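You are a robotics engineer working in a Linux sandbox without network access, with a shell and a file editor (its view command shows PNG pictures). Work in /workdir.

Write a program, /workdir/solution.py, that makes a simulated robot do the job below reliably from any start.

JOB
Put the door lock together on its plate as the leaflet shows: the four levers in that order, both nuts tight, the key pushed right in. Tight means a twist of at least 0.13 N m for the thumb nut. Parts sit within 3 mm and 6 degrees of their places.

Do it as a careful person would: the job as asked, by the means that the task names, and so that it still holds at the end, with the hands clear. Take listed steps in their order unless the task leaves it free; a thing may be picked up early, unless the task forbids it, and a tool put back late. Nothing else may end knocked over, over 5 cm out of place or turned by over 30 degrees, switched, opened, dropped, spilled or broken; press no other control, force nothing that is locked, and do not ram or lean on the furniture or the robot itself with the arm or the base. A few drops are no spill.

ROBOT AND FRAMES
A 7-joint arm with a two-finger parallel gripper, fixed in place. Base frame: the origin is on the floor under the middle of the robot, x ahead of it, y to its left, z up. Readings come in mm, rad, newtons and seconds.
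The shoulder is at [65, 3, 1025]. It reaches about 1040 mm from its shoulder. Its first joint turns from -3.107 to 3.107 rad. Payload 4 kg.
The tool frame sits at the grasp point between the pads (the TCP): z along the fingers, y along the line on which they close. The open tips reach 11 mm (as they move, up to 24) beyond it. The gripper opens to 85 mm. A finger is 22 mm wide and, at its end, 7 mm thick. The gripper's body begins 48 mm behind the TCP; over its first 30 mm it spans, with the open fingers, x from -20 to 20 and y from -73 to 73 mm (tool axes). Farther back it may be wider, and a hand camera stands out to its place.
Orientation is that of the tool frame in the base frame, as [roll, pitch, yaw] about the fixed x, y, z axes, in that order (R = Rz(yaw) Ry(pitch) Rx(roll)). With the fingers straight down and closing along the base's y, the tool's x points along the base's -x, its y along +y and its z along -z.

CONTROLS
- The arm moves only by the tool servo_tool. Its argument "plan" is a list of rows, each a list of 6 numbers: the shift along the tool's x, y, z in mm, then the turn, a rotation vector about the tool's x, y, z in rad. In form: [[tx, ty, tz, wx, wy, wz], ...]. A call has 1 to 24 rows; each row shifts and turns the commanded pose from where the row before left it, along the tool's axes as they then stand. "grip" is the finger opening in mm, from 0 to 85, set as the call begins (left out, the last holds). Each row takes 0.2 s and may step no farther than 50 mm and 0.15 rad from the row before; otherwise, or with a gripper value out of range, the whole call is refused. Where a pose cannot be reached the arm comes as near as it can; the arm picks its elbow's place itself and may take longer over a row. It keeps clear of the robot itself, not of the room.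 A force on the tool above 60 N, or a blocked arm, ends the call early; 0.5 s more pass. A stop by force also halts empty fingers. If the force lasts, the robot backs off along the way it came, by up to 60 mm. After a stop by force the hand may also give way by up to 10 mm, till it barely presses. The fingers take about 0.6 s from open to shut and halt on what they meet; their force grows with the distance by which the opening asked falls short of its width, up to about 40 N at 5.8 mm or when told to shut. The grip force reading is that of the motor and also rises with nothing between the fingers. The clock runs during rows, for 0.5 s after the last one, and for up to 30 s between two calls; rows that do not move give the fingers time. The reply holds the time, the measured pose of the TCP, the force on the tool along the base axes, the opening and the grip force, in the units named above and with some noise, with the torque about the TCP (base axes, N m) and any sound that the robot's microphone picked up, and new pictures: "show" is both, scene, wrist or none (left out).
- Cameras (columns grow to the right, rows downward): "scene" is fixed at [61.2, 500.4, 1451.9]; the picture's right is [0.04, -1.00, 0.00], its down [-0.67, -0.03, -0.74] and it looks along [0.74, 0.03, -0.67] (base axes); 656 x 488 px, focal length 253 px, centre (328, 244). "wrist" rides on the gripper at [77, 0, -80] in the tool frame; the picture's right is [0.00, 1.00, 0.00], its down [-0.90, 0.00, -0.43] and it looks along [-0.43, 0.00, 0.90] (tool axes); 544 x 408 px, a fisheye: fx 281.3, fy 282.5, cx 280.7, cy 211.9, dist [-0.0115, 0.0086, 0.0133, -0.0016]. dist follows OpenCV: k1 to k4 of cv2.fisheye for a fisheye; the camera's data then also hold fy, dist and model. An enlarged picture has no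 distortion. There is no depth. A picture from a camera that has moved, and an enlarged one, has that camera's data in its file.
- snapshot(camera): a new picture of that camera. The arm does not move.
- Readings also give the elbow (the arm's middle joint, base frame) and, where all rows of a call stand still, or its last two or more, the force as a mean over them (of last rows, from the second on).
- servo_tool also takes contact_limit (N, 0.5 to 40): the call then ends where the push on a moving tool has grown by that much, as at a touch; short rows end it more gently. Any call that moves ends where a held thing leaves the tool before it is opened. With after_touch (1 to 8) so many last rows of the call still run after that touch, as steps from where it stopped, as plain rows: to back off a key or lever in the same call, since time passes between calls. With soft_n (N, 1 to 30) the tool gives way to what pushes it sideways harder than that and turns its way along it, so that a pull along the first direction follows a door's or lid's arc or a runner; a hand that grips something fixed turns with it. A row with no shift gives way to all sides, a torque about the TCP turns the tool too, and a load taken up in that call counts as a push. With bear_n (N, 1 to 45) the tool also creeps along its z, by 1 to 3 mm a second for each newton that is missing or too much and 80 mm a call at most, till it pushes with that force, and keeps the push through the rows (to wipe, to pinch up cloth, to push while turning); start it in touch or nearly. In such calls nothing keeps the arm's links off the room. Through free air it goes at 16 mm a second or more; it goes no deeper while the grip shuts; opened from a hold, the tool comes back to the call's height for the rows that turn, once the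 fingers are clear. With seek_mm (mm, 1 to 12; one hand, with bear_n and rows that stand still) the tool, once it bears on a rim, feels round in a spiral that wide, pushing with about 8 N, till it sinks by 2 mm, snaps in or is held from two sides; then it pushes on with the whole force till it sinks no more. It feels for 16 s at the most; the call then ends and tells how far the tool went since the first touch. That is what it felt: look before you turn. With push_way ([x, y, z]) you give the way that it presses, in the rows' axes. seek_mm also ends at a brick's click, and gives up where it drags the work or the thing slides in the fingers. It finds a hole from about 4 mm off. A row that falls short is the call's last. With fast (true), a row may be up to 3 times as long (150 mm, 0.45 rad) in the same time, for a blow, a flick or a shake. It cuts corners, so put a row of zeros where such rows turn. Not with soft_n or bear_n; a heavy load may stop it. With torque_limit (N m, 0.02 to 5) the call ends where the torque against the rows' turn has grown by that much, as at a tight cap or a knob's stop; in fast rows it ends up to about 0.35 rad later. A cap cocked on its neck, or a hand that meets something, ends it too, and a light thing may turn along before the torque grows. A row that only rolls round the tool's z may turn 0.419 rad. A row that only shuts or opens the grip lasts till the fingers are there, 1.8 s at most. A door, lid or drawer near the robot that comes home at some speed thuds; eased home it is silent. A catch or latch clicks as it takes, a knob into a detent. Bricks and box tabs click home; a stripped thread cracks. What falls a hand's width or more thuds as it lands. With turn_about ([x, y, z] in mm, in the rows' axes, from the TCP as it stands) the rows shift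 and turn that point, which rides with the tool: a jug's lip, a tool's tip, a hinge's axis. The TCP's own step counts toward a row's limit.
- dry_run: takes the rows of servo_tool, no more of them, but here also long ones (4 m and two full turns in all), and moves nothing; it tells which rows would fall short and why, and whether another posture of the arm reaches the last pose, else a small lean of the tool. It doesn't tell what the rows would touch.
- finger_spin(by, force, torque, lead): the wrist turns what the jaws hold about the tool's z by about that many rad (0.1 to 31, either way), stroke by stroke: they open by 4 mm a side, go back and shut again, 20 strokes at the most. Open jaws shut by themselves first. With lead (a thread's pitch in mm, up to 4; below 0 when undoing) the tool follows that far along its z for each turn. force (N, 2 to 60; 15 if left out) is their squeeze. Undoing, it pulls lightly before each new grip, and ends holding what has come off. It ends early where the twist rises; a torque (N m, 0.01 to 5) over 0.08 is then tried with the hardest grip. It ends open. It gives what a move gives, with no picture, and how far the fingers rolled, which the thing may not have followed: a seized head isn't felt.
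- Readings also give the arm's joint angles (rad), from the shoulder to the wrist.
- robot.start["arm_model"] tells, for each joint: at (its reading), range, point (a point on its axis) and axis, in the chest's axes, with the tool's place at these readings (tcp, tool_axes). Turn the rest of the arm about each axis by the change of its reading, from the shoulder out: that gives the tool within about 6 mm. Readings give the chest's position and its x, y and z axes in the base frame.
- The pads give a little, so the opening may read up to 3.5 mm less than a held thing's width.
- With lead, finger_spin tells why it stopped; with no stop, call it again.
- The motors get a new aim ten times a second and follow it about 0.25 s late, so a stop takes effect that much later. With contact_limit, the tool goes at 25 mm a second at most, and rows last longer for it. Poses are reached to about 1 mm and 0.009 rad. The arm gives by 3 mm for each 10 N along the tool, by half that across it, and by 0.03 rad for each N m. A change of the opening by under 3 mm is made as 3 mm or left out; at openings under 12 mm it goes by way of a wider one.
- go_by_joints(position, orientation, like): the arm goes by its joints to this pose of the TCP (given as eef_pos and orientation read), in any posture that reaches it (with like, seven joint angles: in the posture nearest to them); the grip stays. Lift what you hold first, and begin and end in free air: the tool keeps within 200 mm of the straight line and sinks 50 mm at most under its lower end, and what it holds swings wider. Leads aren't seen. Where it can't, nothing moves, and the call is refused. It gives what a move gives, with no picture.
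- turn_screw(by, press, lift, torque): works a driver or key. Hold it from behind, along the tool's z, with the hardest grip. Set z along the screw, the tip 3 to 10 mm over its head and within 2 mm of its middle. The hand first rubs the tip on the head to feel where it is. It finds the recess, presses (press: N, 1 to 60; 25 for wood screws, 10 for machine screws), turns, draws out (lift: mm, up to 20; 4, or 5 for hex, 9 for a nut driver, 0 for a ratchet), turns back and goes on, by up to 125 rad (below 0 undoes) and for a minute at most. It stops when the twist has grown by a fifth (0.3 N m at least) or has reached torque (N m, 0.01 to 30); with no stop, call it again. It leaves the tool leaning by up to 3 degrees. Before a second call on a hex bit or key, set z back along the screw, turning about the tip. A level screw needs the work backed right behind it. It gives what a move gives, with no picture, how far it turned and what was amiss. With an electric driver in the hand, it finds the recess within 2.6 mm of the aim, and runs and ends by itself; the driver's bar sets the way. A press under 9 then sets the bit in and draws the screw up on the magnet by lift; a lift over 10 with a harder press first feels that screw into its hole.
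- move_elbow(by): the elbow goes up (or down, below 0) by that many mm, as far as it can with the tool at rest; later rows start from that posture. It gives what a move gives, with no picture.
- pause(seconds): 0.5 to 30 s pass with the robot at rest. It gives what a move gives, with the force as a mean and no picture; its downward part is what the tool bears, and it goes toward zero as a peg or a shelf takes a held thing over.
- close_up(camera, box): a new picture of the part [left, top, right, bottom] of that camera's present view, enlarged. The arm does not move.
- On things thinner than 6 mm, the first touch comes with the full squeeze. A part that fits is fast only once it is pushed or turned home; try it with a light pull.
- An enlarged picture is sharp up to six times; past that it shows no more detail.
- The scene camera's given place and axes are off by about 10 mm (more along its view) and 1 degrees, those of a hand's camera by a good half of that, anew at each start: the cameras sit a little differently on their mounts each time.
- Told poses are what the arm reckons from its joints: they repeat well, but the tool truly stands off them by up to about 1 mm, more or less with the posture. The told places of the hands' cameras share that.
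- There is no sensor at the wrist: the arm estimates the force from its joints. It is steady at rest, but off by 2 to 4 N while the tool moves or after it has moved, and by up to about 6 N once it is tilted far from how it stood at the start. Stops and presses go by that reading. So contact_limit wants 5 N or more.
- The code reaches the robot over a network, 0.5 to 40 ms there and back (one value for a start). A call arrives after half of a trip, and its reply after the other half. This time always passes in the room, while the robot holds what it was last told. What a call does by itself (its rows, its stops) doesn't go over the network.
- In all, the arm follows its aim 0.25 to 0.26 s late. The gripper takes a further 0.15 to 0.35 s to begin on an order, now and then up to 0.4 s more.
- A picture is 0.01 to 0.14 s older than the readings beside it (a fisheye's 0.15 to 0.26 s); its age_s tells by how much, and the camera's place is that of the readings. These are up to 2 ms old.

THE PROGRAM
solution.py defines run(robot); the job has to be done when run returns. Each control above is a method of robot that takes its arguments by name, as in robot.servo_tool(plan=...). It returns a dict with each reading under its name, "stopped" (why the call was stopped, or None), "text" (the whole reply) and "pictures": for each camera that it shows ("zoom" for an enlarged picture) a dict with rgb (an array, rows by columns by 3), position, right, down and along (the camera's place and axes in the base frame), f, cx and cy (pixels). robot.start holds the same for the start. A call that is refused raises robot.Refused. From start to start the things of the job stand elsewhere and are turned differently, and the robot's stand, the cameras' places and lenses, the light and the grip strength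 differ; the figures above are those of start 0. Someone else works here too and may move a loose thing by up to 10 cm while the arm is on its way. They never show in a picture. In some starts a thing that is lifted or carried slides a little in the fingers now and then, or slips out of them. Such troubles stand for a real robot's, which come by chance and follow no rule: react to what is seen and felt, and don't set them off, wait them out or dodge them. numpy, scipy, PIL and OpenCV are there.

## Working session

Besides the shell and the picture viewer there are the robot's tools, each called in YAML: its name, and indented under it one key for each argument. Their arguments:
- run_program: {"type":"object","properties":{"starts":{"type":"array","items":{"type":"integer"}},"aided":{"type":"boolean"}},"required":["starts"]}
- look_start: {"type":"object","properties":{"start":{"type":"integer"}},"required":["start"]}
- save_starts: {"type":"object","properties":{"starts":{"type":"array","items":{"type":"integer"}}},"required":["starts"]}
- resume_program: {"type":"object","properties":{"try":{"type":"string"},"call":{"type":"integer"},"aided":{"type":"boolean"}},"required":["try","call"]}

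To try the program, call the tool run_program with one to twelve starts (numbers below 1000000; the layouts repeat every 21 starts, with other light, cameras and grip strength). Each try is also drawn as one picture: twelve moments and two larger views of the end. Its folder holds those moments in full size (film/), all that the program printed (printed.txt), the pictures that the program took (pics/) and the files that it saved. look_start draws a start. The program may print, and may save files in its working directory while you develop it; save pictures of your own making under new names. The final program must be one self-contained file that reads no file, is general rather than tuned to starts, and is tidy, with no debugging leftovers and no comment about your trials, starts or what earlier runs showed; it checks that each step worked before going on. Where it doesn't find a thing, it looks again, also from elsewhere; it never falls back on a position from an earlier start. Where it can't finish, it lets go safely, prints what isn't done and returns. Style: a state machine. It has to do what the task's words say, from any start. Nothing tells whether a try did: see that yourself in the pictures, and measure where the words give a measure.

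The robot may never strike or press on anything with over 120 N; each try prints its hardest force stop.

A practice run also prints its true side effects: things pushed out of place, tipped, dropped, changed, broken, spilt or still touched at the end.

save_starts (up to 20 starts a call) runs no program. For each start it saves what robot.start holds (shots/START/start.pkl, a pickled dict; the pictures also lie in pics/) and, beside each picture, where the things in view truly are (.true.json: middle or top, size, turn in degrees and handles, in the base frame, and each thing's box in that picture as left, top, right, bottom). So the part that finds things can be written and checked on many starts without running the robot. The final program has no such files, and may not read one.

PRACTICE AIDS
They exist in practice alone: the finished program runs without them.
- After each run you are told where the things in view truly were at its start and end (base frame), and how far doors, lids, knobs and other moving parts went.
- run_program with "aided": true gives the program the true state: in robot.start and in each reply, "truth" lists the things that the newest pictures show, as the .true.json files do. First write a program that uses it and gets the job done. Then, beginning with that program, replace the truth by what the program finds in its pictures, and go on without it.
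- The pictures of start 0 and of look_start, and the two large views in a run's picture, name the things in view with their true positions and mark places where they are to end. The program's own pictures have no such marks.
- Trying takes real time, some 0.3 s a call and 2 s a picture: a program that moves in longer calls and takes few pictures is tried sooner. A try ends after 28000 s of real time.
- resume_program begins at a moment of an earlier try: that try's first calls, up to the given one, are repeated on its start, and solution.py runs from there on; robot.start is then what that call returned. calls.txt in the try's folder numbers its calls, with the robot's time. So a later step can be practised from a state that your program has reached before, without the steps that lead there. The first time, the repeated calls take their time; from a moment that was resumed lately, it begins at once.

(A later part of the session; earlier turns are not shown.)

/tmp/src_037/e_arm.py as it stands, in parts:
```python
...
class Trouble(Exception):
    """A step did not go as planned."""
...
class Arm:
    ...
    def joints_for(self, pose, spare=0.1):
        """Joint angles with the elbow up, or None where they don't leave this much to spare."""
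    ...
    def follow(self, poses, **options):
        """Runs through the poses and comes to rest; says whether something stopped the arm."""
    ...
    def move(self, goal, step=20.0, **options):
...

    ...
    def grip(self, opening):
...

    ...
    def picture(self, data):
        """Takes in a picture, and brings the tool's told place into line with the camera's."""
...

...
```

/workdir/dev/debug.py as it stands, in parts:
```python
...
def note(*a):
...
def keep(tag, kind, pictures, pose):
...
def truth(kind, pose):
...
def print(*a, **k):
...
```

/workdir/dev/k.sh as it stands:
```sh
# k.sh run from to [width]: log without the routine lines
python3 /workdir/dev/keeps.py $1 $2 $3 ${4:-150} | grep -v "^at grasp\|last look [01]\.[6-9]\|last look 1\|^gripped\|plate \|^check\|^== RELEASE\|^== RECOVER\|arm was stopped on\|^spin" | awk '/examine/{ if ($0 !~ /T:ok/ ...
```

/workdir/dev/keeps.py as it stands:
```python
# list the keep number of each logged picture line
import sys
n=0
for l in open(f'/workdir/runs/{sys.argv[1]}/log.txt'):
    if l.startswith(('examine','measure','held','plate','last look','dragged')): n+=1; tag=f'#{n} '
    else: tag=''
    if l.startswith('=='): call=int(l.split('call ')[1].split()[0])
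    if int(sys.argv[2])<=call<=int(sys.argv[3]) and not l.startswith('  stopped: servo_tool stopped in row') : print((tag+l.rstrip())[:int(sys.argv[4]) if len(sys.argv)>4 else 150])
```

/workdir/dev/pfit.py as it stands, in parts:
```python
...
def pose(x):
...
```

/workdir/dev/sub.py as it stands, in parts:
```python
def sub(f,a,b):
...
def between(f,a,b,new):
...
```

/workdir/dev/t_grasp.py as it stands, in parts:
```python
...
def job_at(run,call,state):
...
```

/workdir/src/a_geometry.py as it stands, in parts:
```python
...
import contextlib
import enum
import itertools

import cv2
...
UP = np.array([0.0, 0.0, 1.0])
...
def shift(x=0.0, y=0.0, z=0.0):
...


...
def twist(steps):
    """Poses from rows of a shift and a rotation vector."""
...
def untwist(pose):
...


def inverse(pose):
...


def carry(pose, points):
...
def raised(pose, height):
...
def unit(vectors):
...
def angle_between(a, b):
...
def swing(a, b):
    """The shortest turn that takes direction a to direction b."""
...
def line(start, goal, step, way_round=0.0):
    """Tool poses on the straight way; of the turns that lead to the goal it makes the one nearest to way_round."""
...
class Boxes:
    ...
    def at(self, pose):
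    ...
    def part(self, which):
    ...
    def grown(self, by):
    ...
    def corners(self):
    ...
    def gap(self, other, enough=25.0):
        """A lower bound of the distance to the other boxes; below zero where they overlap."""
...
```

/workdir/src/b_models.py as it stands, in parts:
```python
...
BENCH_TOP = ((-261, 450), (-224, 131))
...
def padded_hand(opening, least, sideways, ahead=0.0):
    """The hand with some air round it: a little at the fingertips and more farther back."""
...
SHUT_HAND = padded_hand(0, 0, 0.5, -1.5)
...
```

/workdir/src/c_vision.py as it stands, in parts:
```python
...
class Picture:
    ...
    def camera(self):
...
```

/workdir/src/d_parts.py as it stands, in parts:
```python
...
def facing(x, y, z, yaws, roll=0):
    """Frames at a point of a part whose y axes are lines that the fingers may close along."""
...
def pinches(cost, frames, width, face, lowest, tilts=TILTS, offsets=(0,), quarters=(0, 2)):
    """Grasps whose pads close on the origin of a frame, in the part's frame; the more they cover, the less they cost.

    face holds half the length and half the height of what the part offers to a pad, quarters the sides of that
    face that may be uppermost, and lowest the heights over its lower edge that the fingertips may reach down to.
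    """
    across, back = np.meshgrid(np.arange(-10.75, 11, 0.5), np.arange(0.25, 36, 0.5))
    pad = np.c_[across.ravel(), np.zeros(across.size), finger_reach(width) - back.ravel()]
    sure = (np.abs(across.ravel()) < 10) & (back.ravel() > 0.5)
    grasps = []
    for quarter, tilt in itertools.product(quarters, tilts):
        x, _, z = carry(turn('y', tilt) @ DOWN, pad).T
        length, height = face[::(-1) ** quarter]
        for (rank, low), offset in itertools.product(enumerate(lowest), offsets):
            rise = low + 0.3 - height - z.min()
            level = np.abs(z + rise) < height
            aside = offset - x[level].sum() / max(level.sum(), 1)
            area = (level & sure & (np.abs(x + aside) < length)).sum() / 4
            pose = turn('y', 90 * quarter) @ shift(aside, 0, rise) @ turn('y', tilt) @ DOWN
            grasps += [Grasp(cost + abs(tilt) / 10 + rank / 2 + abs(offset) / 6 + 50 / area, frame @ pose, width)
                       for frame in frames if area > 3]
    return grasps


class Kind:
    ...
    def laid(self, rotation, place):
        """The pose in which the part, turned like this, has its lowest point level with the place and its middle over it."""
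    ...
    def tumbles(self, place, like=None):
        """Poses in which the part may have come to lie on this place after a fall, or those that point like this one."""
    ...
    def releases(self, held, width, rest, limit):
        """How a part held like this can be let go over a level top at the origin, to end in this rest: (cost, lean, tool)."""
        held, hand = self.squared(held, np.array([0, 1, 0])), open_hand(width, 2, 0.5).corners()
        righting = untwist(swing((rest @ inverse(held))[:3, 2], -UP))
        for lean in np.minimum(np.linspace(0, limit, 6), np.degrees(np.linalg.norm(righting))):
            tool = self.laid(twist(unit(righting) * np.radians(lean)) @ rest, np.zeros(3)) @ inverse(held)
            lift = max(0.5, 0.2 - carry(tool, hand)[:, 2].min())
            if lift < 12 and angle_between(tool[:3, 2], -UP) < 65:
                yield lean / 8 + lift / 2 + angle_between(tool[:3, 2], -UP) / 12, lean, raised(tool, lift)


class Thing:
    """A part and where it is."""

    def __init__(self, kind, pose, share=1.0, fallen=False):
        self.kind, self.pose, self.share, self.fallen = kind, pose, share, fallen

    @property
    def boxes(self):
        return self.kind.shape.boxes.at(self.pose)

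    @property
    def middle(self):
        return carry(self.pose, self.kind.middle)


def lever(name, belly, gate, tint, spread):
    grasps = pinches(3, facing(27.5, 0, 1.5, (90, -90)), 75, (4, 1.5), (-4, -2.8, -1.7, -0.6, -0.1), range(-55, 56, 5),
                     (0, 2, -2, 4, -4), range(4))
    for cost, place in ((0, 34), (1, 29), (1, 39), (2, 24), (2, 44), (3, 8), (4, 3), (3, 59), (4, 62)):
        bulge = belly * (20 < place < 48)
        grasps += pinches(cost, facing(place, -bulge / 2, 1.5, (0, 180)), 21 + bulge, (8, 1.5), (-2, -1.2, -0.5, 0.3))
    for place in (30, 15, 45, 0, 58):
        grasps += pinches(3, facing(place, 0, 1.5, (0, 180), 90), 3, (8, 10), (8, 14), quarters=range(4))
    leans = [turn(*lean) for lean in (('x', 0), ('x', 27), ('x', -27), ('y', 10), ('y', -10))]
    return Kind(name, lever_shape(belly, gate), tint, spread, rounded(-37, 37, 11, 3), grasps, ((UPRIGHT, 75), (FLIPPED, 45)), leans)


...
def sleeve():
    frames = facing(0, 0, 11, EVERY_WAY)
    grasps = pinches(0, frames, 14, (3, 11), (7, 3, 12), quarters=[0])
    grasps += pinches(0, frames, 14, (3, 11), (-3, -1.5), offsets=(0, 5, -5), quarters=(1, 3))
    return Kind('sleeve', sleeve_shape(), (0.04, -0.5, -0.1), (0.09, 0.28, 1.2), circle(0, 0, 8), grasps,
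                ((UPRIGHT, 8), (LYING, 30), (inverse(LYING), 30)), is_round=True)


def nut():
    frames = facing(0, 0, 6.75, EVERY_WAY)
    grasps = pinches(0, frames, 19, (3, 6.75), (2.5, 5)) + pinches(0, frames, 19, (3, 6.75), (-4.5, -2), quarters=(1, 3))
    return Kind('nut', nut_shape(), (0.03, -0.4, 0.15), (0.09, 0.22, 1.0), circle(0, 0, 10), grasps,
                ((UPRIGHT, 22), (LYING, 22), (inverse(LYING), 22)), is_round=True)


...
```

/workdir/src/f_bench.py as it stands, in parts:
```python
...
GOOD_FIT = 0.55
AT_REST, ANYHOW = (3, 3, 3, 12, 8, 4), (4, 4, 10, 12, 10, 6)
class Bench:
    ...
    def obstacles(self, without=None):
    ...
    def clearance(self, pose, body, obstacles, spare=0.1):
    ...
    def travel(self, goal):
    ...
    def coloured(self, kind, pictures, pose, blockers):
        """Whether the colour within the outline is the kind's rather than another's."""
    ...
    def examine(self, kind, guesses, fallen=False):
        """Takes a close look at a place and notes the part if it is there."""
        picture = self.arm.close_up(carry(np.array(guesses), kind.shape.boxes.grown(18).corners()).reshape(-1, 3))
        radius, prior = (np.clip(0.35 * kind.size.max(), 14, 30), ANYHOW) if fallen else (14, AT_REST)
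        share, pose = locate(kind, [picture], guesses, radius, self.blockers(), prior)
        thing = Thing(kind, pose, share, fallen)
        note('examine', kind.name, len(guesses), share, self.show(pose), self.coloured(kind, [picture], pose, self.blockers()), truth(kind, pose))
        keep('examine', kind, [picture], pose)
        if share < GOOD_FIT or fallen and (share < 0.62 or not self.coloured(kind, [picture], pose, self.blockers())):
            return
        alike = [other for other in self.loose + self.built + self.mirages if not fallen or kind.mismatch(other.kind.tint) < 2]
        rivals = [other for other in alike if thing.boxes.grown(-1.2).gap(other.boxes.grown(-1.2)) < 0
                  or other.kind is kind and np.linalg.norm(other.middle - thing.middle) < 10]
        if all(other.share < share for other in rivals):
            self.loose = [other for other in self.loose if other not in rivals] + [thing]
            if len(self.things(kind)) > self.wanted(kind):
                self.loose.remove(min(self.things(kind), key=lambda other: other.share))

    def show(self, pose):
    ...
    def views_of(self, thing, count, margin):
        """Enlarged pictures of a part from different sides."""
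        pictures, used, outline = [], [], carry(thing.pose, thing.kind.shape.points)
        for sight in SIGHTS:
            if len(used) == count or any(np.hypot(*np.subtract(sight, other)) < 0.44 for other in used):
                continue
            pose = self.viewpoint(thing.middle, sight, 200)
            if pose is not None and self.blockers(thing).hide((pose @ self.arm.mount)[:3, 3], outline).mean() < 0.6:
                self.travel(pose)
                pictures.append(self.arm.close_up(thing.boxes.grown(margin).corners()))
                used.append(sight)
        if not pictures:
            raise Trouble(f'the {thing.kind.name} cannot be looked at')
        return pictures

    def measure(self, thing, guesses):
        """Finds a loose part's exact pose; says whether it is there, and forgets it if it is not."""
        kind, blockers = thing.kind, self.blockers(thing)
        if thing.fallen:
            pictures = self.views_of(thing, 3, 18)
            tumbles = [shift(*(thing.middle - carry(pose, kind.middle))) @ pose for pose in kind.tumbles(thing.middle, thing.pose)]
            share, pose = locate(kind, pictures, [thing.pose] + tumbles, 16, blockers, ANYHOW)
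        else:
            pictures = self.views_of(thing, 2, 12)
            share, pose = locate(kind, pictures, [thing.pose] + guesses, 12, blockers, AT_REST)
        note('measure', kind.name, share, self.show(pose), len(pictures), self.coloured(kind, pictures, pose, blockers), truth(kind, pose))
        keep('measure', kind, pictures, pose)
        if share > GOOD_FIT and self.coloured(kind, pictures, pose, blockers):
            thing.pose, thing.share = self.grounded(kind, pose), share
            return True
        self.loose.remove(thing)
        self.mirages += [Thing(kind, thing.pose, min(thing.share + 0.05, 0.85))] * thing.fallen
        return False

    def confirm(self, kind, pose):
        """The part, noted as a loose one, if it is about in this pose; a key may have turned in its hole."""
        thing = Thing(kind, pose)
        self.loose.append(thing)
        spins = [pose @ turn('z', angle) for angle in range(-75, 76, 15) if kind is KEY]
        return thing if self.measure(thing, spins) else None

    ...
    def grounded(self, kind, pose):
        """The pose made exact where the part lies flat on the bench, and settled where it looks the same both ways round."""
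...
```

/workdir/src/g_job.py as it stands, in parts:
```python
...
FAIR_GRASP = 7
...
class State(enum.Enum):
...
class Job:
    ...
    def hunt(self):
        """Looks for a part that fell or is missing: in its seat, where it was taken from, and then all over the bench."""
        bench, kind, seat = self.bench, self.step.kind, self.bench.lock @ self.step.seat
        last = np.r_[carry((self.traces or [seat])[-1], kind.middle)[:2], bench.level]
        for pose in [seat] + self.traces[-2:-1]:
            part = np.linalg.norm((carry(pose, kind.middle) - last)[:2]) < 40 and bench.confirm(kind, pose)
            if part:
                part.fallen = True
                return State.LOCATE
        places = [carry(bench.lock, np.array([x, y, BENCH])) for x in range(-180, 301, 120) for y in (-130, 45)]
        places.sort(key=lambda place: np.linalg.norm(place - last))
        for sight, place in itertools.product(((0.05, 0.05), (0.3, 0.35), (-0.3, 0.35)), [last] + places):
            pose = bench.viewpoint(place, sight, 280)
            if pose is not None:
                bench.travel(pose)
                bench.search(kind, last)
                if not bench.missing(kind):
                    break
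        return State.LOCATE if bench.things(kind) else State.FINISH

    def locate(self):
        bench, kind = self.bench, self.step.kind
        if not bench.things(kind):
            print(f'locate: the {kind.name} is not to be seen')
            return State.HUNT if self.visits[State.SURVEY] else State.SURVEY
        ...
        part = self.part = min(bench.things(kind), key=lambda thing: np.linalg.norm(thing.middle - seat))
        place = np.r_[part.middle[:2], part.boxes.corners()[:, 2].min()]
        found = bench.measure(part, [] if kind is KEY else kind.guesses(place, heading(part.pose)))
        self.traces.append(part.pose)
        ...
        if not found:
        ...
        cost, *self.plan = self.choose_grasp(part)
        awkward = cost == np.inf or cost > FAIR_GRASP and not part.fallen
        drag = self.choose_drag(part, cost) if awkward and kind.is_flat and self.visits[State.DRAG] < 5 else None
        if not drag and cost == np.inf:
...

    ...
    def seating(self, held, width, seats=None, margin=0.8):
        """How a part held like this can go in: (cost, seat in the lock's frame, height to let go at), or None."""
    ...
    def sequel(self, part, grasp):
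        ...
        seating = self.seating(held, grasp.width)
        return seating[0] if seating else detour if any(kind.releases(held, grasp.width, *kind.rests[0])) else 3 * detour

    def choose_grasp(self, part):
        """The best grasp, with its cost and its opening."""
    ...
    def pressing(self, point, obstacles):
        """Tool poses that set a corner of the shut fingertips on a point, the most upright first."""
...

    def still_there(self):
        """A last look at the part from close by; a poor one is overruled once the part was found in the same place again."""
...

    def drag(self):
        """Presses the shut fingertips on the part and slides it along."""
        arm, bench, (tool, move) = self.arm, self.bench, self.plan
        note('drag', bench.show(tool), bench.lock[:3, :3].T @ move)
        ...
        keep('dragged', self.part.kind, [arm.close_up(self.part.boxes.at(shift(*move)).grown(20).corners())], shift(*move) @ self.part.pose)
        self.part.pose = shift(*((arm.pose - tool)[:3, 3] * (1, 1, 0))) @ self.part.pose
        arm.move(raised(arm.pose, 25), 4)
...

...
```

```bash
cd /workdir && sed -n 291,560p src/g_job.py; cat dev/debug.py; cat dev/inject.sh dev/build.sh dev/t_grasp.py
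```

```text
        arm.move(part.pose @ grasp.pose @ shift(z=-30), 8)
        if not self.still_there():
            return State.LOCATE
        goal = part.pose @ grasp.pose
        if arm.move(goal, 4, contact_limit=12) and np.linalg.norm(arm.pose[:3, 3] - goal[:3, 3]) > 2:
            raise Trouble('the fingers met something')
        arm.settle(goal)
        note('at grasp', untwist(inverse(goal) @ arm.pose), arm.reply['contact_force'])
        arm.grip(grasp.width - 9 if grasp.width > 22 else 0)
        note('gripped', arm.opening, arm.reply['grip_force'], arm.reply['contact_force'])
        self.width = grasp.width
        bench.loose.remove(part)
        bench.carried, bench.mirages, self.secured = Thing(part.kind, inverse(arm.pose) @ part.pose), [], False
        self.check_grip()
        spin = heading(part.pose) - heading(bench.lock)
        self.plate, self.seat = bench.lock, self.step.seat @ turn('z', spin * part.kind.is_round)
        across, up = self.misfit(0)
        if part.kind is NUT and across < 2.5 and -2 < up < 8 and angle_between(arm.pose[:3, 2], -UP) < 6:
            return State.TIGHTEN
        if part.kind is KEY and bench.in_keyhole(part.pose) and self.seating(bench.carried.pose, self.width):
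            arm.move(self.tool_for(max((inverse(bench.lock @ self.seat) @ part.pose)[2, 3], 0) + 1), 1, contact_limit=15)
            return State.PRESS
        lift = next((height for height in (12, 20, 28, 36) if part.boxes.at(shift(z=height)).gap(bench.obstacles()) > 3), 44)
        stopped = arm.move(raised(arm.pose, lift), 4, contact_limit=25)
        self.check_grip()
        if stopped:
            raise Trouble(f'the {part.kind.name} does not come up')
        return State.ALIGN

    def holding(self):
        return self.bench.carried is not None and max(self.width - 4.5, 1.5) < self.arm.opening < self.width + 2.5

    def check_grip(self):
        if not self.holding():
            raise Trouble(f'the {self.step.kind.name} is not in the fingers')

    def free_spots(self, kind, rest, lean):
        """Places to put a part down on, the nearest first; for a lever the rack comes before the bare bench."""
        bench, obstacles, margin = self.bench, self.bench.obstacles(), 12 + lean / 3
        room = kind.shape.boxes.at(kind.laid(rest, 0.5 * UP))
        room = sum((room.at(shift(x, y)) for x, y in circle(0, 0, margin)[::3]), room)
        racks = [shift(-180, y, BENCH + 8) for y in range(-110, 40, 10) if kind in LEVERS and lean <= 45]
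        places = [shift(x, y, BENCH) for x in range(-120, 300, 20) for y in range(-160, 40, 20)]
        for spots, yaws in ((racks, (0, 180)), (places, range(0, 360, 45))):
            spots.sort(key=lambda spot: np.linalg.norm((bench.lock @ spot - self.arm.pose)[:3, 3]))
            poses = (bench.lock @ spot @ turn('z', yaw) for spot in spots for yaw in yaws)
            yield from (pose for pose in poses if room.at(pose).gap(obstacles, 1) > 0)

    def choose_spot(self):
        """Where and how to put the held part down so that it is easiest to take again: the tool's pose and the part."""
        bench, carried = self.bench, self.bench.carried
        kind, hand, obstacles = carried.kind, open_hand(self.width, 2, 0.5), bench.obstacles()
        for rest, limit in kind.rests:
            for _, lean, tool in sorted(kind.releases(carried.pose, self.width, rest, limit), key=lambda item: item[0]):
                spots = (spot for spot in self.free_spots(kind, rest, lean)
                         if all(bench.clearance(raised(spot @ tool, height), hand, obstacles) > 0 for height in (0, 20)))
                options, fallen = [], lean > 15 or rest is not UPRIGHT
                for spot in itertools.islice(spots, 12):
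                    part = Thing(kind, spot @ kind.laid(rest, np.zeros(3)), fallen=fallen)
                    options.append((-self.choose_grasp(part)[0], spot @ tool, part))
                    if options[-1][0] > -FAIR_GRASP:
                        break
                if options:
                    note('spot', bench.show(best_of(options)[2].pose), lean, bench.show(best_of(options)[1]), [round(o[0], 1) for o in options])
                    return best_of(options)[1:]
        raise Trouble(f'there is no room to put the {kind.name} down')

    def set_down(self):
        """Puts the part down where it can be taken again in a better way."""
        self.measure_held()
        tool, part = self.choose_spot()
        self.bench.travel(raised(tool, 20))
        self.arm.move(tool, 2, contact_limit=6)
        self.let_go()
        self.traces.append(part.pose)
        if part.fallen:
            return State.HUNT
        self.bench.loose.append(part)
        return State.LOCATE

    def let_go(self):
        self.arm.grip(slack(self.width))
        self.bench.carried = None
        self.arm.move(self.arm.pose @ shift(z=-45), 6)

    # Putting a part in

    def measure_held(self):
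        """Finds the part's pose in the fingers, where it may have slid; says whether it could be made out."""
        arm, carried = self.arm, self.bench.carried
        arm.rest()
        self.check_grip()
        picture = arm.close_up(carried.boxes.at(arm.pose).grown(12).corners())
        pinch = arm.pose @ shift(z=finger_reach(self.width) - 4)
        rolls = (0, 7, -7, 14, -14) if carried.kind is KEY and self.width > 20 else (0,)
        share, seen = best_of(fit_held(carried.kind.shape, picture, arm.pose @ carried.pose @ turn('z', roll), pinch, self.bench.blockers())
                              for roll in rolls)
        note('held', share, untwist(inverse(pinch) @ seen @ inverse(arm.pose @ carried.pose) @ pinch) * (1, 1, 1, 57, 57, 57), truth(carried.kind, seen))
        keep('held', carried.kind, [picture], seen)
        if share > GOOD_FIT:
            carried.pose = inverse(arm.pose) @ seen
        return share > GOOD_FIT

    def measure_lock(self):
        """The lock's pose as it shows from here, since the told pose of the tool is a little off in each posture.

        The cover has some play, so the key is aimed by the cover and all else by the plate.
        """
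        arm, bench = self.arm, self.bench
        shape = COVER.shape if self.step.kind is KEY else PLATE
        picture = arm.close_up(PLATE.boxes.part(slice(1, None)).at(bench.lock).corners())
        others = [thing.boxes for thing in bench.built if thing.kind.shape is not shape]
        blockers = sum(others, bench.carried.boxes.at(arm.pose)).grown(1)
        pose, share = fit_pose(shape, [picture], bench.lock, (1, 1, 0.3, 0.05, 0.05, 0.2), (1.5, 1, 0.6, 0.5), blockers)
        note('plate', share, untwist(inverse(bench.lock) @ pose) * (1, 1, 1, 57, 57, 57))
        keep('plate', COVER if self.step.kind is KEY else None, [picture], pose)
        return pose if share > 0.5 else bench.lock

    def tool_for(self, height):
        """The tool's pose that holds the part this high over its seat."""
        return self.plate @ raised(self.seat, height) @ inverse(self.bench.carried.pose)

    def misfit(self, height):
        """How far the held part is from where it should be at this height over its seat: across and up."""
        return self.step.kind.misfit(self.arm.pose @ self.bench.carried.pose, self.plate @ raised(self.seat, height))

    def align(self):
        arm, bench = self.arm, self.bench
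        self.plate = bench.lock
        for attempt in range(4):
            held = bench.carried.pose
            seating = attempt and self.seating(held, self.width, [self.seat], 0.5) or self.seating(held, self.width)
            if seating is None:
                return State.SET_DOWN
            _, self.seat, self.lift = seating
            error = untwist(inverse(arm.pose) @ self.tool_for(self.step.hover))
            if attempt and np.linalg.norm(error[:3]) < 3 and np.linalg.norm(error[3:]) < 0.04:
                return State.INSERT
            bench.travel(self.tool_for(self.step.hover))
            if not self.measure_held():
                raise Trouble(f'the {self.step.kind.name} cannot be made out in the fingers')
            self.plate = self.measure_lock()
        raise Trouble(f'the {self.step.name} does not come to rest in the fingers')

    def insert(self):
        arm, step = self.arm, self.step
        self.plate = self.plate @ shift(*NUDGES[(self.visits[State.INSERT] - 1) % len(NUDGES)])
        arm.settle(self.tool_for(step.hover))
        goal = self.tool_for(self.lift)
        stopped = arm.move(goal, 2, contact_limit=7)
        if step.kind is not KEY:
            self.measure_held()
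        across, up = self.misfit(self.lift)
        note('inserted', stopped, self.lift, untwist(inverse(goal) @ arm.pose)[:3], arm.reply['contact_force'], 'misfit', across, up)
        if across > 3 or up > {NUT: 4.5, KEY: 12}.get(step.kind, 3.5):
            raise Trouble(f'the {step.name} does not go in')
        return {NUT: State.TIGHTEN, KEY: State.PRESS}.get(step.kind, State.RELEASE)

    def spin(self, angle, force, torque):
        """Turns the nut on; gives the reason if the turning stopped."""
        reply = self.arm.note(self.robot.finger_spin(by=angle, force=force, torque=torque, lead=1.0))
        note('spin', angle, torque, reply['eef_pos'], reply['joint angles'][6], reply['fingers rolled'], reply['strokes'])
        return reply['stopped'] or ''

    def tighten(self):
        """Runs the nut down its stud, then takes it afresh and proves the twist."""
        grasp = self.tool_for(0)
        self.bench.carried = None
        any(self.spin(31, 15, 0.17) for _ in range(4))
        self.arm.settle(grasp)
        self.secured = any('rose to the torque' in self.spin(2, 30, torque) for torque in NUT_TORQUES)
        return State.RELEASE

    def press(self):
        """Pushes the key down until it bears on the plate, and takes the load off it again."""
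        arm = self.arm
        bears = arm.move(self.tool_for(-6), 1, contact_limit=8)
        arm.rest()
        self.check_grip()
        up = self.misfit(0)[1]
        note('press', bears, up, arm.reply['contact_force'])
        if up > 2.5:
            raise Trouble('the key does not go right in')
        arm.move(self.tool_for(up + 0.5), 1)
        self.secured = True
        note('unloaded', untwist(inverse(self.tool_for(0)) @ arm.pose) * (1, 1, 1, 57, 57, 57), arm.reply['contact_force'])
        return State.RELEASE

    def release(self):
        self.let_go()
        return State.CHECK

    def check(self):
        """Looks from two sides whether the part sits in its place."""
        seat = self.bench.lock @ self.step.seat
        part = self.bench.confirm(self.step.kind, seat)
        if part and self.is_done(part):
            return self.next_step(part)
        print(f'check: the {self.step.name} does not sit right')
        self.traces = [seat]
        if part is None:
            return State.HUNT
        part.fallen = True
        return State.LOCATE

    def is_done(self, part):
        """Whether the part sits in its place and is secured there; a nut is left alone after three tries at that."""
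        kind, seat = part.kind, self.bench.lock @ self.step.seat
        if kind is KEY:
            bow = (inverse(seat @ BOW) @ part.pose @ BOW)[:3, 3]
            note('bow', bow, heading(part.pose) - heading(seat), self.secured)
            return self.secured and np.hypot(*bow[:2]) < 5.5 and abs(bow[2]) < 2.5 and abs(wrap(heading(part.pose) - heading(seat))) < 6
        across, up = kind.misfit(part.pose, seat)
        note('check', self.step.name, across, up, self.secured)
        return across < 2.8 and abs(up) < 2 and (kind is not NUT or self.secured or self.visits[State.TIGHTEN] >= 3)

    def next_step(self, part):
        bench, step = self.bench, self.step
        self.undone += [f'the twist of the {step.name}'] * (step.kind is NUT and not self.secured)
        bench.loose.remove(part)
        bench.built.append(Thing(step.kind, bench.lock @ step.seat, np.inf))
        bench.mirages, self.traces, self.secured = [], [], False
        self.visits.clear()
        return State.LOCATE if len(bench.built) < len(STEPS) else State.FINISH

    def recover(self):
        """Backs off after a trouble; a part that is no longer held is looked for again."""
        arm, bench = self.arm, self.bench
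        if self.visits[State.CALIBRATE] and not self.visits[State.SURVEY] or bench.lock is None:
            return State.FIND_PLATE
        arm.rest()
        if self.holding():
            height = (inverse(bench.lock @ self.step.seat) @ arm.pose @ bench.carried.pose)[2, 3]
            arm.move(raised(arm.pose, np.clip(self.step.hover - height, 0, 40)), 4, contact_limit=20)
            return State.ALIGN if self.visits[State.RECOVER] % 3 or self.step.kind is KEY else State.SET_DOWN
        if bench.carried:
            self.traces.append(arm.pose @ bench.carried.pose)
            arm.grip(slack(arm.opening) if arm.opening > 1.5 else 0)
        if self.part:
            self.part.fallen = True
        bench.carried = None
        arm.move(arm.pose @ shift(z=-45), 6)
        return State.HUNT if bench.missing(self.step.kind) else State.LOCATE

    def finish(self):
        """Puts down what is still held, takes the hand clear and tells what is left undone."""
        arm, bench = self.arm, self.bench
        with contextlib.suppress(Trouble, self.robot.Refused):
            if self.holding():
                self.set_down()
        with contextlib.suppress(Trouble, self.robot.Refused):
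            if bench.lock is not None:
                bench.travel(arm.lookout(arm.bearing(bench.lock[:3, 3])))
        undone = self.undone + [step.name for step in STEPS[len(bench.built):]]
        print('Not done: ' + ', '.join(undone) if undone else 'The lock is assembled.')
        return State.DONE


def run(robot):
    Job(robot).run()


# ---- development only
import pickle, os, time, warnings; warnings.simplefilter("ignore")
np.set_printoptions(precision=2, suppress=True, linewidth=200)
_log = open('log.txt', 'w') if not os.environ.get('OFFLINE') else None
_n = [0]
_job = [None]
def note(*a):
    if a[0] == 'STATE':
        job = _job[0] = a[2]; b = job.bench
        a = ('==', a[1], job.step.name if len(b.built) < len(STEPS) else '', 't=%.0f' % job.arm.reply['time'], 'call', _calls[0], 'cpu %.0f' % time.process_time())
        if _log: pickle.dump(dict(state=a[1], call=_calls[0], lock=b.lock, mount=job.arm.mount, told=job.arm.told_mount, start={k: v for k, v in _start[0].items()}if _calls[0]==0 else None, pose=job.arm.pose, opening=job.arm.opening,
                 wood=b.wood, loose=[(t.kind.name, t.pose, t.share, t.fallen) for t in b.loose], built=[(t.kind.name, t.pose) for t in b.built],
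                 carried=b.carried and (b.carried.kind.name, b.carried.pose), part=b.loose.index(job.part) if job.part in b.loose else None,
                 rest={k: v for k, v in vars(job).items() if k not in ('robot', 'arm', 'bench', 'part', 'visits', 'plan')}), open('state_%03d_%s.pkl' % (_calls[0], a[1]), 'wb'))
    print(*[round(float(x), 2) if isinstance(x, (float, np.floating)) else x for x in a], file=_log, flush=True)
def keep(tag, kind, pictures, pose):
    _n[0] += 1
    if _log: pickle.dump((tag, kind and kind.name, [(p.data, p.tool, p.opening, p.mount) for p in pictures], pose), open('keep_%03d_%s.pkl' % (_n[0], tag), 'wb'))
_calls = [0]
_truth = [None]
def truth(kind, pose):
    if not _truth[0]: return ''
    m = carry(pose, kind.middle); same = [t for t in _truth[0] if t['name'].endswith(kind.name) and 'knurled' not in t['name'] and t['name'] not in ('hex key', 'allen key')]
    if not same: return 'T:none'
    t = min(same, key=lambda t: np.linalg.norm(m - t['centre'])); d = m - t['centre']
    return 'T:%s d=%s tilt=%d/%d yaw%+d' % ('ok' if np.linalg.norm(d) < 3 + 1.5 * (kind is KEY) else 'OFF', d.round(1), angle_between(pose[:3, 2], UP), t['tilt'], 0 if kind.is_round else wrap(heading(pose) - t['yaw']))
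_start = [None]
class _Counted:
    def __init__(s, r): s._r = r; s.start = r.start; s.Refused = r.Refused
    def __getattr__(s, k):
        def f(**kw):
            out = getattr(s._r, k)(**kw); _calls[0] += 1
            if out.get('truth'): _truth[0] = out['truth']
            if out.get('stopped'): note('  stopped:', k, out['stopped'])
            for line in out['text'].splitlines():
                if any(w in line for w in ('sound', 'heard', 'thud', 'click', 'microphone')): note('  sound:', line)
            if 'left the tool' in (out.get('stopped') or ''): note('  DROP at', _job[0].bench.show(shift(*out['eef_pos']))[:3], out['grip_width'])
            return out
        return f
_print = print
def print(*a, **k):
    if 'file' not in k and _log: _print('!!', *a, file=_log, flush=True)
    _print(*a, **k)
RESUME = None
def restore(job, d):
    b = job.bench; K = {k.name: k for k in KINDS}
    job.arm.mount = d['mount']; b.settle_on(d['lock'])
    b.wood = d["wood"] if "wood" in d else b.overlook()[1].wood; b.loose = [Thing(K[k], *p) for k, *p in d["loose"]]; b.built = [Thing(K[k], p, np.inf) for k, p in d["built"]]
    b.carried = d['carried'] and Thing(K[d['carried'][0]], d['carried'][1])
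    vars(job).update({k: v for k, v in d['rest'].items() if k not in ('setbacks', 'visits')}); job.part = None if d['part'] is None else b.loose[d['part']]
def run(robot):
    _start[0] = robot.start
    r = _Counted(robot)
    if RESUME:
        r.start, d = pickle.loads(__import__('base64').b64decode(RESUME))
        _start[0] = r.start
        job = Job(r); job.arm.note(robot.start); restore(job, d)
        _calls[0] = d['call']
        job.run(State[d['state']])
    else:
        Job(r).run()
INJECT = {}
import random
_rnd = random.Random(0)
_follow = Arm.follow
def _dropping_follow(self, poses, **options):
    job = _job[0]
    if INJECT and job and job.bench.carried and len(poses) > 3 and not options and INJECT.get(job.step.name, 0) > 0:
        INJECT[job.step.name] -= 1
        _rnd.seed(int(abs(_start[0]['eef_pos'][0] * 10)) + _calls[0])
        n = _rnd.choice([_rnd.randrange(1, len(poses)), _rnd.randrange(len(poses) * 2 // 3, len(poses))])
        _follow(self, poses[:n])
        note('  INJECTED drop at', job.bench.show(self.pose @ job.bench.carried.pose))
        _follow(self, poses[n:n + 2], grip=float(min(85, job.width + 12)))
        self.grip(max(0, job.width - 9) if job.width > 22 else 0)
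        return True
    return _follow(self, poses, **options)
Arm.follow = _dropping_follow
# inject.sh "python dict expression"
sh /workdir/dev/build.sh && python3 - "$1" <<'PY'
import sys
s=open('/workdir/solution.py').read().replace('INJECT = {}','INJECT = '+sys.argv[1]); open('/workdir/solution.py','w').write(s)
PY
cd /workdir && cat src/[a-z]_*.py dev/debug.py > solution.py && OFFLINE=1 python3 solution.py
# t_grasp.py run call STATE : what choose_grasp says in that state
exec(open('/workdir/dev/lib.py').read())
import time
def job_at(run,call,state):
    d=pickle.load(open(sorted(glob.glob(f'/workdir/runs/{run}/state_{int(call):03d}_{state}.pkl'))[0],'rb'))
    n=run.split('start')[1]
    class R: start=pickle.load(open(sorted(glob.glob(f'/workdir/runs/*_start{n}/state_000*.pkl'))[-1],'rb'))['start']
    job=Job(R); b=job.bench; job.arm.mount=d['mount']; b.settle_on(d['lock']); job.arm.pose=d['pose']; job.arm.opening=d['opening']; b.wood=d.get('wood')
    b.loose=[Thing(KIND[k],*p) for k,*p in d['loose']]; b.built=[Thing(KIND[k],p,np.inf) for k,p in d['built']]
    b.carried=d['carried'] and Thing(KIND[d['carried'][0]],d['carried'][1]); vars(job).update(d['rest']); job.part=None if d['part'] is None else b.loose[d['part']]
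    return job
if __name__=='__main__':
  for a in sys.argv[1:]:
    job=job_at(*a.split(':')); t=time.time(); c,g,o=job.choose_grasp(job.part); b=job.bench
    print(a,b.show(job.part.pose),round(c,1),g and (b.show(b.lock@g.pose),g.width,round(g.cost,1),o,'lean',round(angle_between((job.part.pose@g.pose)[:3,2],-UP)),bool(job.seating(inverse(g.pose),g.width))),round(time.time()-t,1))
```

```bash
cd /workdir && cat dev/lib.py | head -30; ls runs/042_start12/ | grep state | tail -32 | tr '\n' ' '; sh dev/k.sh 042_start12 300 420 170 | tail -40
```

```text
import glob, pickle, sys, json, os
for _f in sorted(glob.glob('/workdir/src/[a-z]_*.py')): exec(compile(open(_f).read(), _f, 'exec'))
np.set_printoptions(precision=2, suppress=True, linewidth=170)
class Fake:
    def __init__(s, n): s.start = pickle.load(open(f'/workdir/shots/{n}/start.pkl', 'rb'))
def tile(ims, cols, out='/workdir/dev/t1.png'):
    W=max(i.shape[1] for i in ims); H=max(i.shape[0] for i in ims)
    ims=[cv2.copyMakeBorder(i,0,H-i.shape[0],0,W-i.shape[1],cv2.BORDER_CONSTANT) for i in ims]
    while len(ims)%cols: ims.append(np.zeros_like(ims[0]))
    cv2.imwrite(out,np.vstack([np.hstack(ims[i:i+cols]) for i in range(0,len(ims),cols)]))
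def overlay(pic, items=(), text='', gamma=1.0):
    im=(255*(pic.rgb[:,:,::-1]/255.)**gamma).astype(np.uint8).copy()
    for it in items:
        shape,pose=it[:2]; col=it[2] if len(it)>2 else (0,0,255)
        pts,_,_,o=pic.edges_of(shape,pose,Boxes())
        for q,k in zip(pic.project(carry(pose,pts)),o): cv2.circle(im,(int(q[0]*16),int(q[1]*16)),14,col if k else (255,255,0),-1,cv2.LINE_AA,4)
    cv2.putText(im,text,(4,16),0,.5,(255,255,255),1,cv2.LINE_AA)
    return im
def load(n, run=None):
    f=sorted(glob.glob(f'/workdir/runs/{run or "0??"}_start{n}/data.pkl'))[-1]
    d=pickle.load(open(f,'rb'))
    for k in ('cal','survey'): d[k]=[Picture(a,b,c,d['mount']) for a,b,c in d[k]]
    return d
def note(*a): print(*[round(float(x), 2) if isinstance(x, (float, np.floating)) else x for x in a])
def keep(*a): pass
def truth(*a): return ''
KIND={k.name:k for k in KINDS}
def kept(f):
    tag,k,ps,pose=pickle.load(open(f,'rb')); return tag,KIND.get(k),[Picture(*p) for p in ps],pose
state_299_ALIGN.pkl state_304_RECOVER.pkl state_306_HUNT.pkl state_320_LOCATE.pkl state_330_DRAG.pkl state_340_LOCATE.pkl state_355_RECOVER.pkl state_356_LOCATE.pkl state_369_RECOVER.pkl state_370_LOCATE.pkl state_383_RECOVER.pkl state_384_LOCATE.pkl state_397_RECOVER.pkl state_398_LOCATE.pkl state_411_RECOVER.pkl state_412_LOCATE.pkl state_425_RECOVER.pkl state_426_LOCATE.pkl state_439_RECOVER.pkl state_440_LOCATE.pkl state_453_RECOVER.pkl state_454_LOCATE.pkl state_467_RECOVER.pkl state_468_LOCATE.pkl state_481_RECOVER.pkl state_482_LOCATE.pkl state_495_RECOVER.pkl state_496_LOCATE.pkl state_509_RECOVER.pkl state_510_LOCATE.pkl state_523_RECOVER.pkl state_524_FINISH.pkl == HUNT copper lever t=614 call 306 cpu 36
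#45 measure copper lever 0.98 [-33.5 11.7 7.2 -1.3 -0.3 0.1] 2 False T:OFF d=[-68.7 -65.7 31.1] tilt=1/180 yaw-20
#46 examine copper lever 3234 1.12 [ -29.5 94.3 -21.8 -178.9 -0.7 19.9] True T:ok d=[ 0.5 0.6 -0.8] tilt=178/180 yaw+0
== LOCATE copper lever t=644 call 320 cpu 40
#47 measure copper lever 0.92 [ -30. 94.1 -20. -179.9 -0.1 20.1] 3 True T:ok d=[-0. 0.9 0.7] tilt=179/180 yaw+0
plan inf True
== DRAG copper lever t=664 call 330 cpu 76
drag [ -5.3 99.7 5.4 180. 25. -90. ] [-98.67 -35.91 0. ]
#49 dragged False [1.3, -0.4, 3.3]
== LOCATE copper lever t=720 call 340 cpu 76
#50 measure copper lever 0.92 [-128.5 59. -20.1 179.3 -0.2 19.9] 3 True T:ok d=[-0.4 0.9 0.6] tilt=179/180 yaw+0
!! locate: the copper lever cannot be reached
== LOCATE copper lever t=763 call 356 cpu 82
#51 measure copper lever 0.9 [-128.5 59. -20.2 179.8 -0.2 19.9] 3 True T:ok d=[-0.3 0.9 0.5] tilt=179/180 yaw+0
!! locate: the copper lever cannot be reached
== LOCATE copper lever t=800 call 370 cpu 87
#52 measure copper lever 0.89 [-128.5 58.9 -20.2 179.7 -0.2 19.9] 3 True T:ok d=[-0.5 0.9 0.5] tilt=179/180 yaw+0
!! locate: the copper lever cannot be reached
== LOCATE copper lever t=837 call 384 cpu 93
#53 measure copper lever 0.92 [-128.4 58.9 -20.1 179.6 -0.3 19.9] 3 True T:ok d=[-0.3 0.7 0.7] tilt=179/180 yaw+0
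!! locate: the copper lever cannot be reached
== LOCATE copper lever t=874 call 398 cpu 98
#54 measure copper lever 0.9 [-128.4 58.9 -20.1 179.3 -0.2 19.9] 3 True T:ok d=[-0.4 0.8 0.6] tilt=179/180 yaw+0
!! locate: the copper lever cannot be reached
== LOCATE copper lever t=911 call 412 cpu 104
#55 measure copper lever 0.9 [-128.5 58.8 -20.2 179.4 -0.2 19.9] 3 True T:ok d=[-0.5 0.8 0.6] tilt=179/180 yaw+0
!! locate: the copper lever cannot be reached
```

```bash
cd /workdir && cat > dev/t_why.py <<'EOF'
exec(open('/workdir/dev/t_grasp.py').read().split("if __name__")[0])
job=job_at(*sys.argv[1].split(':')); b=job.bench; part=job.part; ob=b.obstacles(part)
print(b.show(part.pose), 'shoulder', carry(inverse(b.lock), job.arm.shoulder))
rows=[]
for g in part.kind.grasps:
    tool=part.pose@g.pose; lean=angle_between(tool[:3,2],-UP)
    if lean>62: continue
    reach=all(job.arm.joints_for(tool@shift(z=-k)) is not None for k in (0,55))
    hand=padded_hand(min(85,max(g.width+5,14)),g.width,0.8)
    gaps=[hand.at(tool@shift(z=-k)).gap(ob) for k in (0,25,55)]
    h=hand.at(tool); worst=min(((h.part([i]).gap(ob.part([j])),i,j) for i in range(len(h.centres)) for j in range(len(ob.centres))))if min(gaps)>-3 else None
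    rows.append((min(gaps),reach,round(lean),g.width,round(g.cost,1),b.show(tool),worst))
rows.sort(key=lambda r:-r[0])
for r in rows[:10]: print(r)
EOF
python3 dev/t_why.py 042_start12:330:DRAG
```

```text
[-30.   94.1 -20.  180.    0.   20.1] shoulder [ -14.7  -607.9   261.74]
(np.float64(-0.4666655723124702), True, 40, 75, np.float64(20.4), array([  -3.1,  100.4,   -4.9, -180. ,  -40. ,  110.1]), (np.float64(-0.4666655723124702), 7, 12))
(np.float64(-0.9666655723124702), True, 40, 75, np.float64(16.0), array([  -3. ,  100.3,   -5.4, -180. ,  -40. ,  110.1]), (np.float64(-0.9666655723124702), 7, 12))
(np.float64(-0.9666655723125057), True, 40, 75, np.float64(21.7), array([  -2.3,   98.4,   -5.4, -180. ,  -40. ,  110.1]), (np.float64(-0.9666655723125057), 7, 12))
(np.float64(-1.9228138172272793), True, 40, 75, np.float64(15.6), array([  -3.7,  102.2,   -5.4, -180. ,  -40. ,  110.1]), (np.float64(-1.9228138172272793), 0, 7))
(np.float64(-2.0325189688128376), True, 40, 75, np.float64(20.1), array([  -3.7,  102.3,   -4.9, -180. ,  -40. ,  110.1]), (np.float64(-2.0325189688128376), 0, 7))
(np.float64(-2.0666655723124645), True, 40, 75, np.float64(11.7), array([  -3.7,  102.1,   -6.5, -180. ,  -40. ,  110.1]), (np.float64(-2.0666655723124645), 7, 12))
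(np.float64(-2.0666655723125), True, 40, 75, np.float64(12.3), array([  -3. ,  100.2,   -6.5, -180. ,  -40. ,  110.1]), (np.float64(-2.0666655723125), 7, 12))
(np.float64(-2.0666655723125285), True, 40, 75, np.float64(15.6), array([  -2.3,   98.3,   -6.5, -180. ,  -40. ,  110.1]), (np.float64(-2.0666655723125285), 7, 12))
(np.float64(-3.1666655723124943), True, 40, 75, np.float64(10.1), array([  -3.6,  101.9,   -7.6, -180. ,  -40. ,  110.1]), None)
(np.float64(-3.1666655723125228), True, 40, 75, np.float64(10.9), array([  -2.9,  100. ,   -7.6, -180. ,  -40. ,  110.1]), None)
```

```bash
cd /workdir && cat dev/sub.py && cp -r src /tmp/src_042 && python3 - <<'EOF'
exec(open('/workdir/dev/sub.py').read())
# 1: authority of measured things
sub('f_bench.py', "thing.pose, thing.share = self.grounded(kind, pose), share\n", "thing.pose, thing.share = self.grounded(kind, pose), share + 0.3\n")
sub('g_job.py', """        place = np.r_[part.middle[:2], part.boxes.corners()[:, 2].min()]
""", """        part.fallen |= self.visits[State.HUNT] > 0
        place = np.r_[part.middle[:2], part.boxes.corners()[:, 2].min()]
""")
sub('g_job.py', """            part = np.linalg.norm((carry(pose, kind.middle) - last)[:2]) < 40 and bench.confirm(kind, pose)
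            if part:
                part.fallen = True
                return State.LOCATE
""", """            if np.linalg.norm((carry(pose, kind.middle) - last)[:2]) < 40 and bench.confirm(kind, pose):
                return State.LOCATE
""")
# 5: sunk fits, unseen things
sub('f_bench.py', """        thing = Thing(kind, pose, share, fallen)
        note(""", """        ray, sunk = carry(pose, kind.middle) - picture.camera[:3, 3], self.level - carry(pose, kind.corners)[:, 2].min()
        thing = Thing(kind, shift(*(ray * max(sunk, 0) / ray[2])) @ pose, share, fallen)
        note(""")
between('f_bench.py', "        if not pictures:\n            raise Trouble(f'the {thing.kind.name} cannot be looked at')", "    def confirm(", '''        return pictures

    def measure(self, thing, guesses):
        """Finds a loose part's exact pose; says whether it is there, and forgets it if it is not."""
        kind, blockers = thing.kind, self.blockers(thing)
        count, margin, radius, prior = (3, 18, 16, ANYHOW) if thing.fallen else (2, 12, 12, AT_REST)
        if thing.fallen:
            guesses = [shift(*(thing.middle - carry(pose, kind.middle))) @ pose for pose in kind.tumbles(thing.middle, thing.pose)]
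        pictures = self.views_of(thing, count, margin)
        share, pose = locate(kind, pictures, [thing.pose] + guesses, radius, blockers, prior) if pictures else (0, thing.pose)
        note('measure', kind.name, share, self.show(pose), len(pictures), self.coloured(kind, pictures, pose, blockers), truth(kind, pose))
        keep('measure', kind, pictures, pose)
        if share > GOOD_FIT and self.coloured(kind, pictures, pose, blockers):
            thing.pose, thing.share = self.grounded(kind, pose), share + 0.3
            return True
        self.loose.remove(thing)
        self.mirages += [Thing(kind, thing.pose, min(thing.share + 0.05, 0.85))] * thing.fallen
        return False

''')
# 2: releases
between('d_parts.py', "        righting = untwist(swing(", "class Thing:", '''        righting, resting = untwist(swing((rest @ inverse(held))[:3, 2], -UP)), self.laid(rest, np.zeros(3))
        for lean in np.unique(np.minimum(np.linspace(0, limit, 11), np.degrees(np.linalg.norm(righting)))):
            pose = self.laid(twist(unit(righting) * np.radians(lean)) @ rest, np.zeros(3))
            foot = self.corners[carry(pose, self.corners)[:, 2].argmin()]
            tool = shift(*(carry(resting, foot) - carry(pose, foot))[:2]) @ pose @ inverse(held)
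            lift, slant = max(0.5, 0.2 - carry(tool, hand)[:, 2].min()), angle_between(tool[:3, 2], -UP)
            if lift < 12 and slant < 88:
                yield (lean / 20) ** 2 + lift / 2 + slant / 15, lean, raised(tool, lift)


''')
sub('d_parts.py', "for frame in frames if area > 3]", "for frame in frames if area > 1.2]")
sub('d_parts.py', "(8, 1.5), (-2, -1.2, -0.5, 0.3))", "(8, 1.5), (-2, -1.2, -0.5, -0.1, 0.3))")
sub('d_parts.py', "(3, 11), (-3, -1.5), offsets=(0, 5, -5), quarters=(1, 3))\n", "(3, 11), (-3, -1.5, 0.5), offsets=(0, 5, -5), quarters=(1, 3))\n    grasps += pinches(3, facing(0, 0, 11, (0, 180), 90), 22, (5, 5), (-1, 2), quarters=(1, 3))\n")
sub('d_parts.py', "(3, 6.75), (-4.5, -2), quarters=(1, 3))\n", "(3, 6.75), (-4.5, -2, 0), quarters=(1, 3))\n    grasps += pinches(3, facing(0, 0, 8, (0, 180), 90), 16, (4, 4), (-3, 0), quarters=(1, 3))\n")
sub('g_job.py', """        return seating[0] if seating else detour if any(kind.releases(held, grasp.width, *kind.rests[0])) else 3 * detour
""", """        if seating:
            return seating[0]
        return detour + min((cost for cost, _, _ in kind.releases(held, grasp.width, *kind.rests[0])), default=2 * detour)
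""")
sub('g_job.py', "bench, obstacles, margin = self.bench, self.bench.obstacles(), 12 + lean / 3", "bench, obstacles, margin = self.bench, self.bench.obstacles(), 12 + lean / 12")
sub('g_job.py', "for y in range(-160, 40, 20)]", "for y in range(-180, 40, 20)]")
EOF
grep -n "choose_drag" -n src/g_job.py
```

```text
def sub(f,a,b):
    f='/workdir/src/'+f if '/' not in f else f
    s=open(f).read(); assert s.count(a)==1,(f,s.count(a),a[:60]); open(f,'w').write(s.replace(a,b))
def between(f,a,b,new):
    f='/workdir/src/'+f if '/' not in f else f
    s=open(f).read(); i=s.index(a); j=s.index(b,i+1) if b else len(s); open(f,'w').write(s[:i]+new+s[j:])
157:        drag = self.choose_drag(part, cost) if awkward and kind.is_flat and self.visits[State.DRAG] < 5 else None
217:    def choose_drag(self, part, cost):
```

```bash
cd /workdir && python3 - <<'EOF'
exec(open('/workdir/dev/sub.py').read())
sub('a_geometry.py', "import enum\n", "import enum\nimport heapq\n")
between('g_job.py', "    def choose_drag(", "    def still_there(", '''    def slides(self, pose, point, supports):
        """The ways on which the part, pressed at this point, can slide over its floor, each with how awkward it and its end are."""
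        lock, obstacles, floor = self.bench.lock, self.bench.obstacles(self.part), supports.floors(point[None])[0]
        walls, limits = obstacles.part(obstacles.tops > floor + 1), np.array(BENCH_TOP) + (30, 0)
        least = min(self.part.kind.shape.boxes.at(pose).gap(walls), 2)
        seen, queue = set(), [(0.0, ((0, 0),))] * int(least > -1)
        while queue and queue[0][0] < 4.5:
            effort, cells = heapq.heappop(queue)
            if cells[-1] in seen:
                continue
            seen.add(cells[-1])
            way, (x, y) = np.array(cells) @ lock[:3, :2].T, cells[-1]
            moved = Thing(self.part.kind, shift(*way[-1]) @ pose)
            place, room = carry(inverse(lock), moved.middle)[:2], moved.boxes.gap(walls, 15)
            if room >= least and abs(supports.floors(point + way[-1:])[0] - floor) < 1:
                yield effort + (max(place[1] - 15, 0) + 15 - room) / 5 + 50 * (place - np.clip(place, *limits.T)).any(), way
                for dx, dy in itertools.product((-6, 0, 6), repeat=2):
                    heapq.heappush(queue, (effort + np.hypot(dx, dy) * (2 - room / 15) / 100, cells + ((x + dx, y + dy),)))

    def choose_drag(self, part, cost):
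        """How to slide a part to where it is easier to take: the tool's pose on it and the shifts on the way, or None."""
        bench, obstacles, face, pose = self.bench, self.bench.obstacles(part), part.boxes.part([0]), part.pose
        half, normal = face.halves[0, 2], pose[:3, 2] * np.sign(pose[2, 2])
        supports = bench.fixed.grown((-2.5, 6, 0))
        points = face.centres + (np.mgrid[-1:1:41j, -1:1:11j, :1].reshape(3, -1).T * (face.halves - 2.5)) @ face.axes[0].T
        floors = supports.floors(points)
        floor = floors[points[:, 2] - half - floors < 5].max(initial=0)
        uphill = -normal * (1, 1, 0)
        aim = part.middle + (60 * uphill if angle_between(normal, UP) > 15 else -5 * bench.lock[:3, 1])
        point = min(points[abs(floors - floor) < 1], key=lambda point: np.linalg.norm(point - aim), default=aim)
        flat = shift(*point[:2], floor + half) @ swing(normal, UP) @ shift(*-point) @ pose
        tools = self.pressing(np.r_[point[:2], floor + 2 * half], obstacles)
        slides = list(self.slides(flat, point, supports))
        best, tried = (min(cost, 60) - 1, None), []
        for score, way in sorted(slides, key=lambda slide: slide[0]):
            if score - slides[0][0] > min(best[0], 0.5) or len(tried) == 12:
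                break
            if np.linalg.norm(way[-1]) >= 18 and all(np.linalg.norm(way[-1] - end) > 20 for end in tried):
                tried.append(way[-1])
                tool = next((tool for tool in tools if all(bench.clearance(shift(*move) @ tool, SHUT_HAND, obstacles) > 0 for move in way)), None)
                if tool is not None:
                    part.pose = shift(*way[-1]) @ flat
                    best = min(best, (min(self.choose_grasp(part)[0], 60) + score - slides[0][0], (tool, way)), key=lambda item: item[0])
        part.pose = pose
        return best[1]

''')
between('g_job.py', "        arm, bench, (tool, move) = self.arm", "        self.part.pose = shift(*((arm.pose - tool)", '''        arm, bench, (tool, way) = self.arm, self.bench, self.plan
        note('drag', bench.show(tool), bench.lock[:3, :3].T @ way[-1], len(way))
        arm.grip(0)
        bench.travel(raised(tool, 25))
        if not self.still_there():
            return State.LOCATE
        lead, tool = shift(*-3 * unit(way[1])), raised(tool, -3)
        if arm.move(lead @ raised(tool, 6), 3, contact_limit=12):
            raise Trouble('the fingers met something')
        stopped = arm.follow(line(arm.pose, tool, 1.5) + [shift(*move) @ tool for move in way[1:]], contact_limit=30)
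        note('dragged', stopped, arm.reply['contact_force'])
''')
sub('g_job.py', "        awkward = cost == np.inf or cost > FAIR_GRASP and not part.fallen\n", "        level = abs(part.boxes.corners()[:, 2].max() - bench.level - kind.size[2]) < 0.5\n        awkward = cost == np.inf or cost > FAIR_GRASP and (level or not part.fallen)\n")
EOF
cat > dev/t_drag.py <<'EOF'
exec(open('/workdir/dev/t_grasp.py').read().split("if __name__")[0])
for a in sys.argv[1:]:
    job=job_at(*a.split(':')); b=job.bench; job.visits[State.HUNT]=job.part.fallen; t=time.time(); c=job.choose_grasp(job.part)[0]; t1=time.time(); d=job.choose_drag(job.part,c)
    print(a,b.show(job.part.pose),round(c,1),round(t1-t,1),round(time.time()-t1,1), d and (b.show(d[0]),(d[1]@b.lock[:3,:2])[::max(1,len(d[1])//5)].round().tolist(),(d[1][-1]@b.lock[:3,:2]).round()))
    if d:
        job.part.pose=shift(*d[1][-1])@job.part.pose; c,g,o=job.choose_grasp(job.part); print('   then',round(c,1),g and (b.show(b.lock@g.pose),g.width,round(g.cost,1)))
EOF
python3 dev/t_drag.py 042_start12:330:DRAG 042_start12:355:RECOVER; ls runs/03[5-9]*/state*DRAG* runs/04*/state*DRAG*
```

```text
042_start12:330:DRAG [-30.   94.1 -20.  180.    0.   20.1] inf 2.1 12.1 (array([ -5.3,  95.2,   5. , 180. , -35. ,  90. ]), [[0.0, 0.0], [60.0, -12.0], [120.0, -12.0], [180.0, -0.0], [240.0, -6.0], [258.0, -66.0]], array([258., -72.]))
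   then 50.0 (array([ 34. ,  -2. , -20.2,  -0. ,   0. , 180. ]), 25, np.float64(2.0))
042_start12:355:RECOVER [-128.5   59.   -20.   180.    -0.    19.9] 56.1 2.0 0.1 None
runs/037_start2/state_133_DRAG.pkl
runs/037_start2/state_209_DRAG.pkl
runs/037_start4/state_185_DRAG.pkl
runs/037_start5/state_142_DRAG.pkl
runs/037_start5/state_231_DRAG.pkl
runs/037_start7/state_174_DRAG.pkl
runs/037_start7/state_194_DRAG.pkl
runs/042_start10/state_480_DRAG.pkl
runs/042_start12/state_269_DRAG.pkl
runs/042_start12/state_330_DRAG.pkl
```

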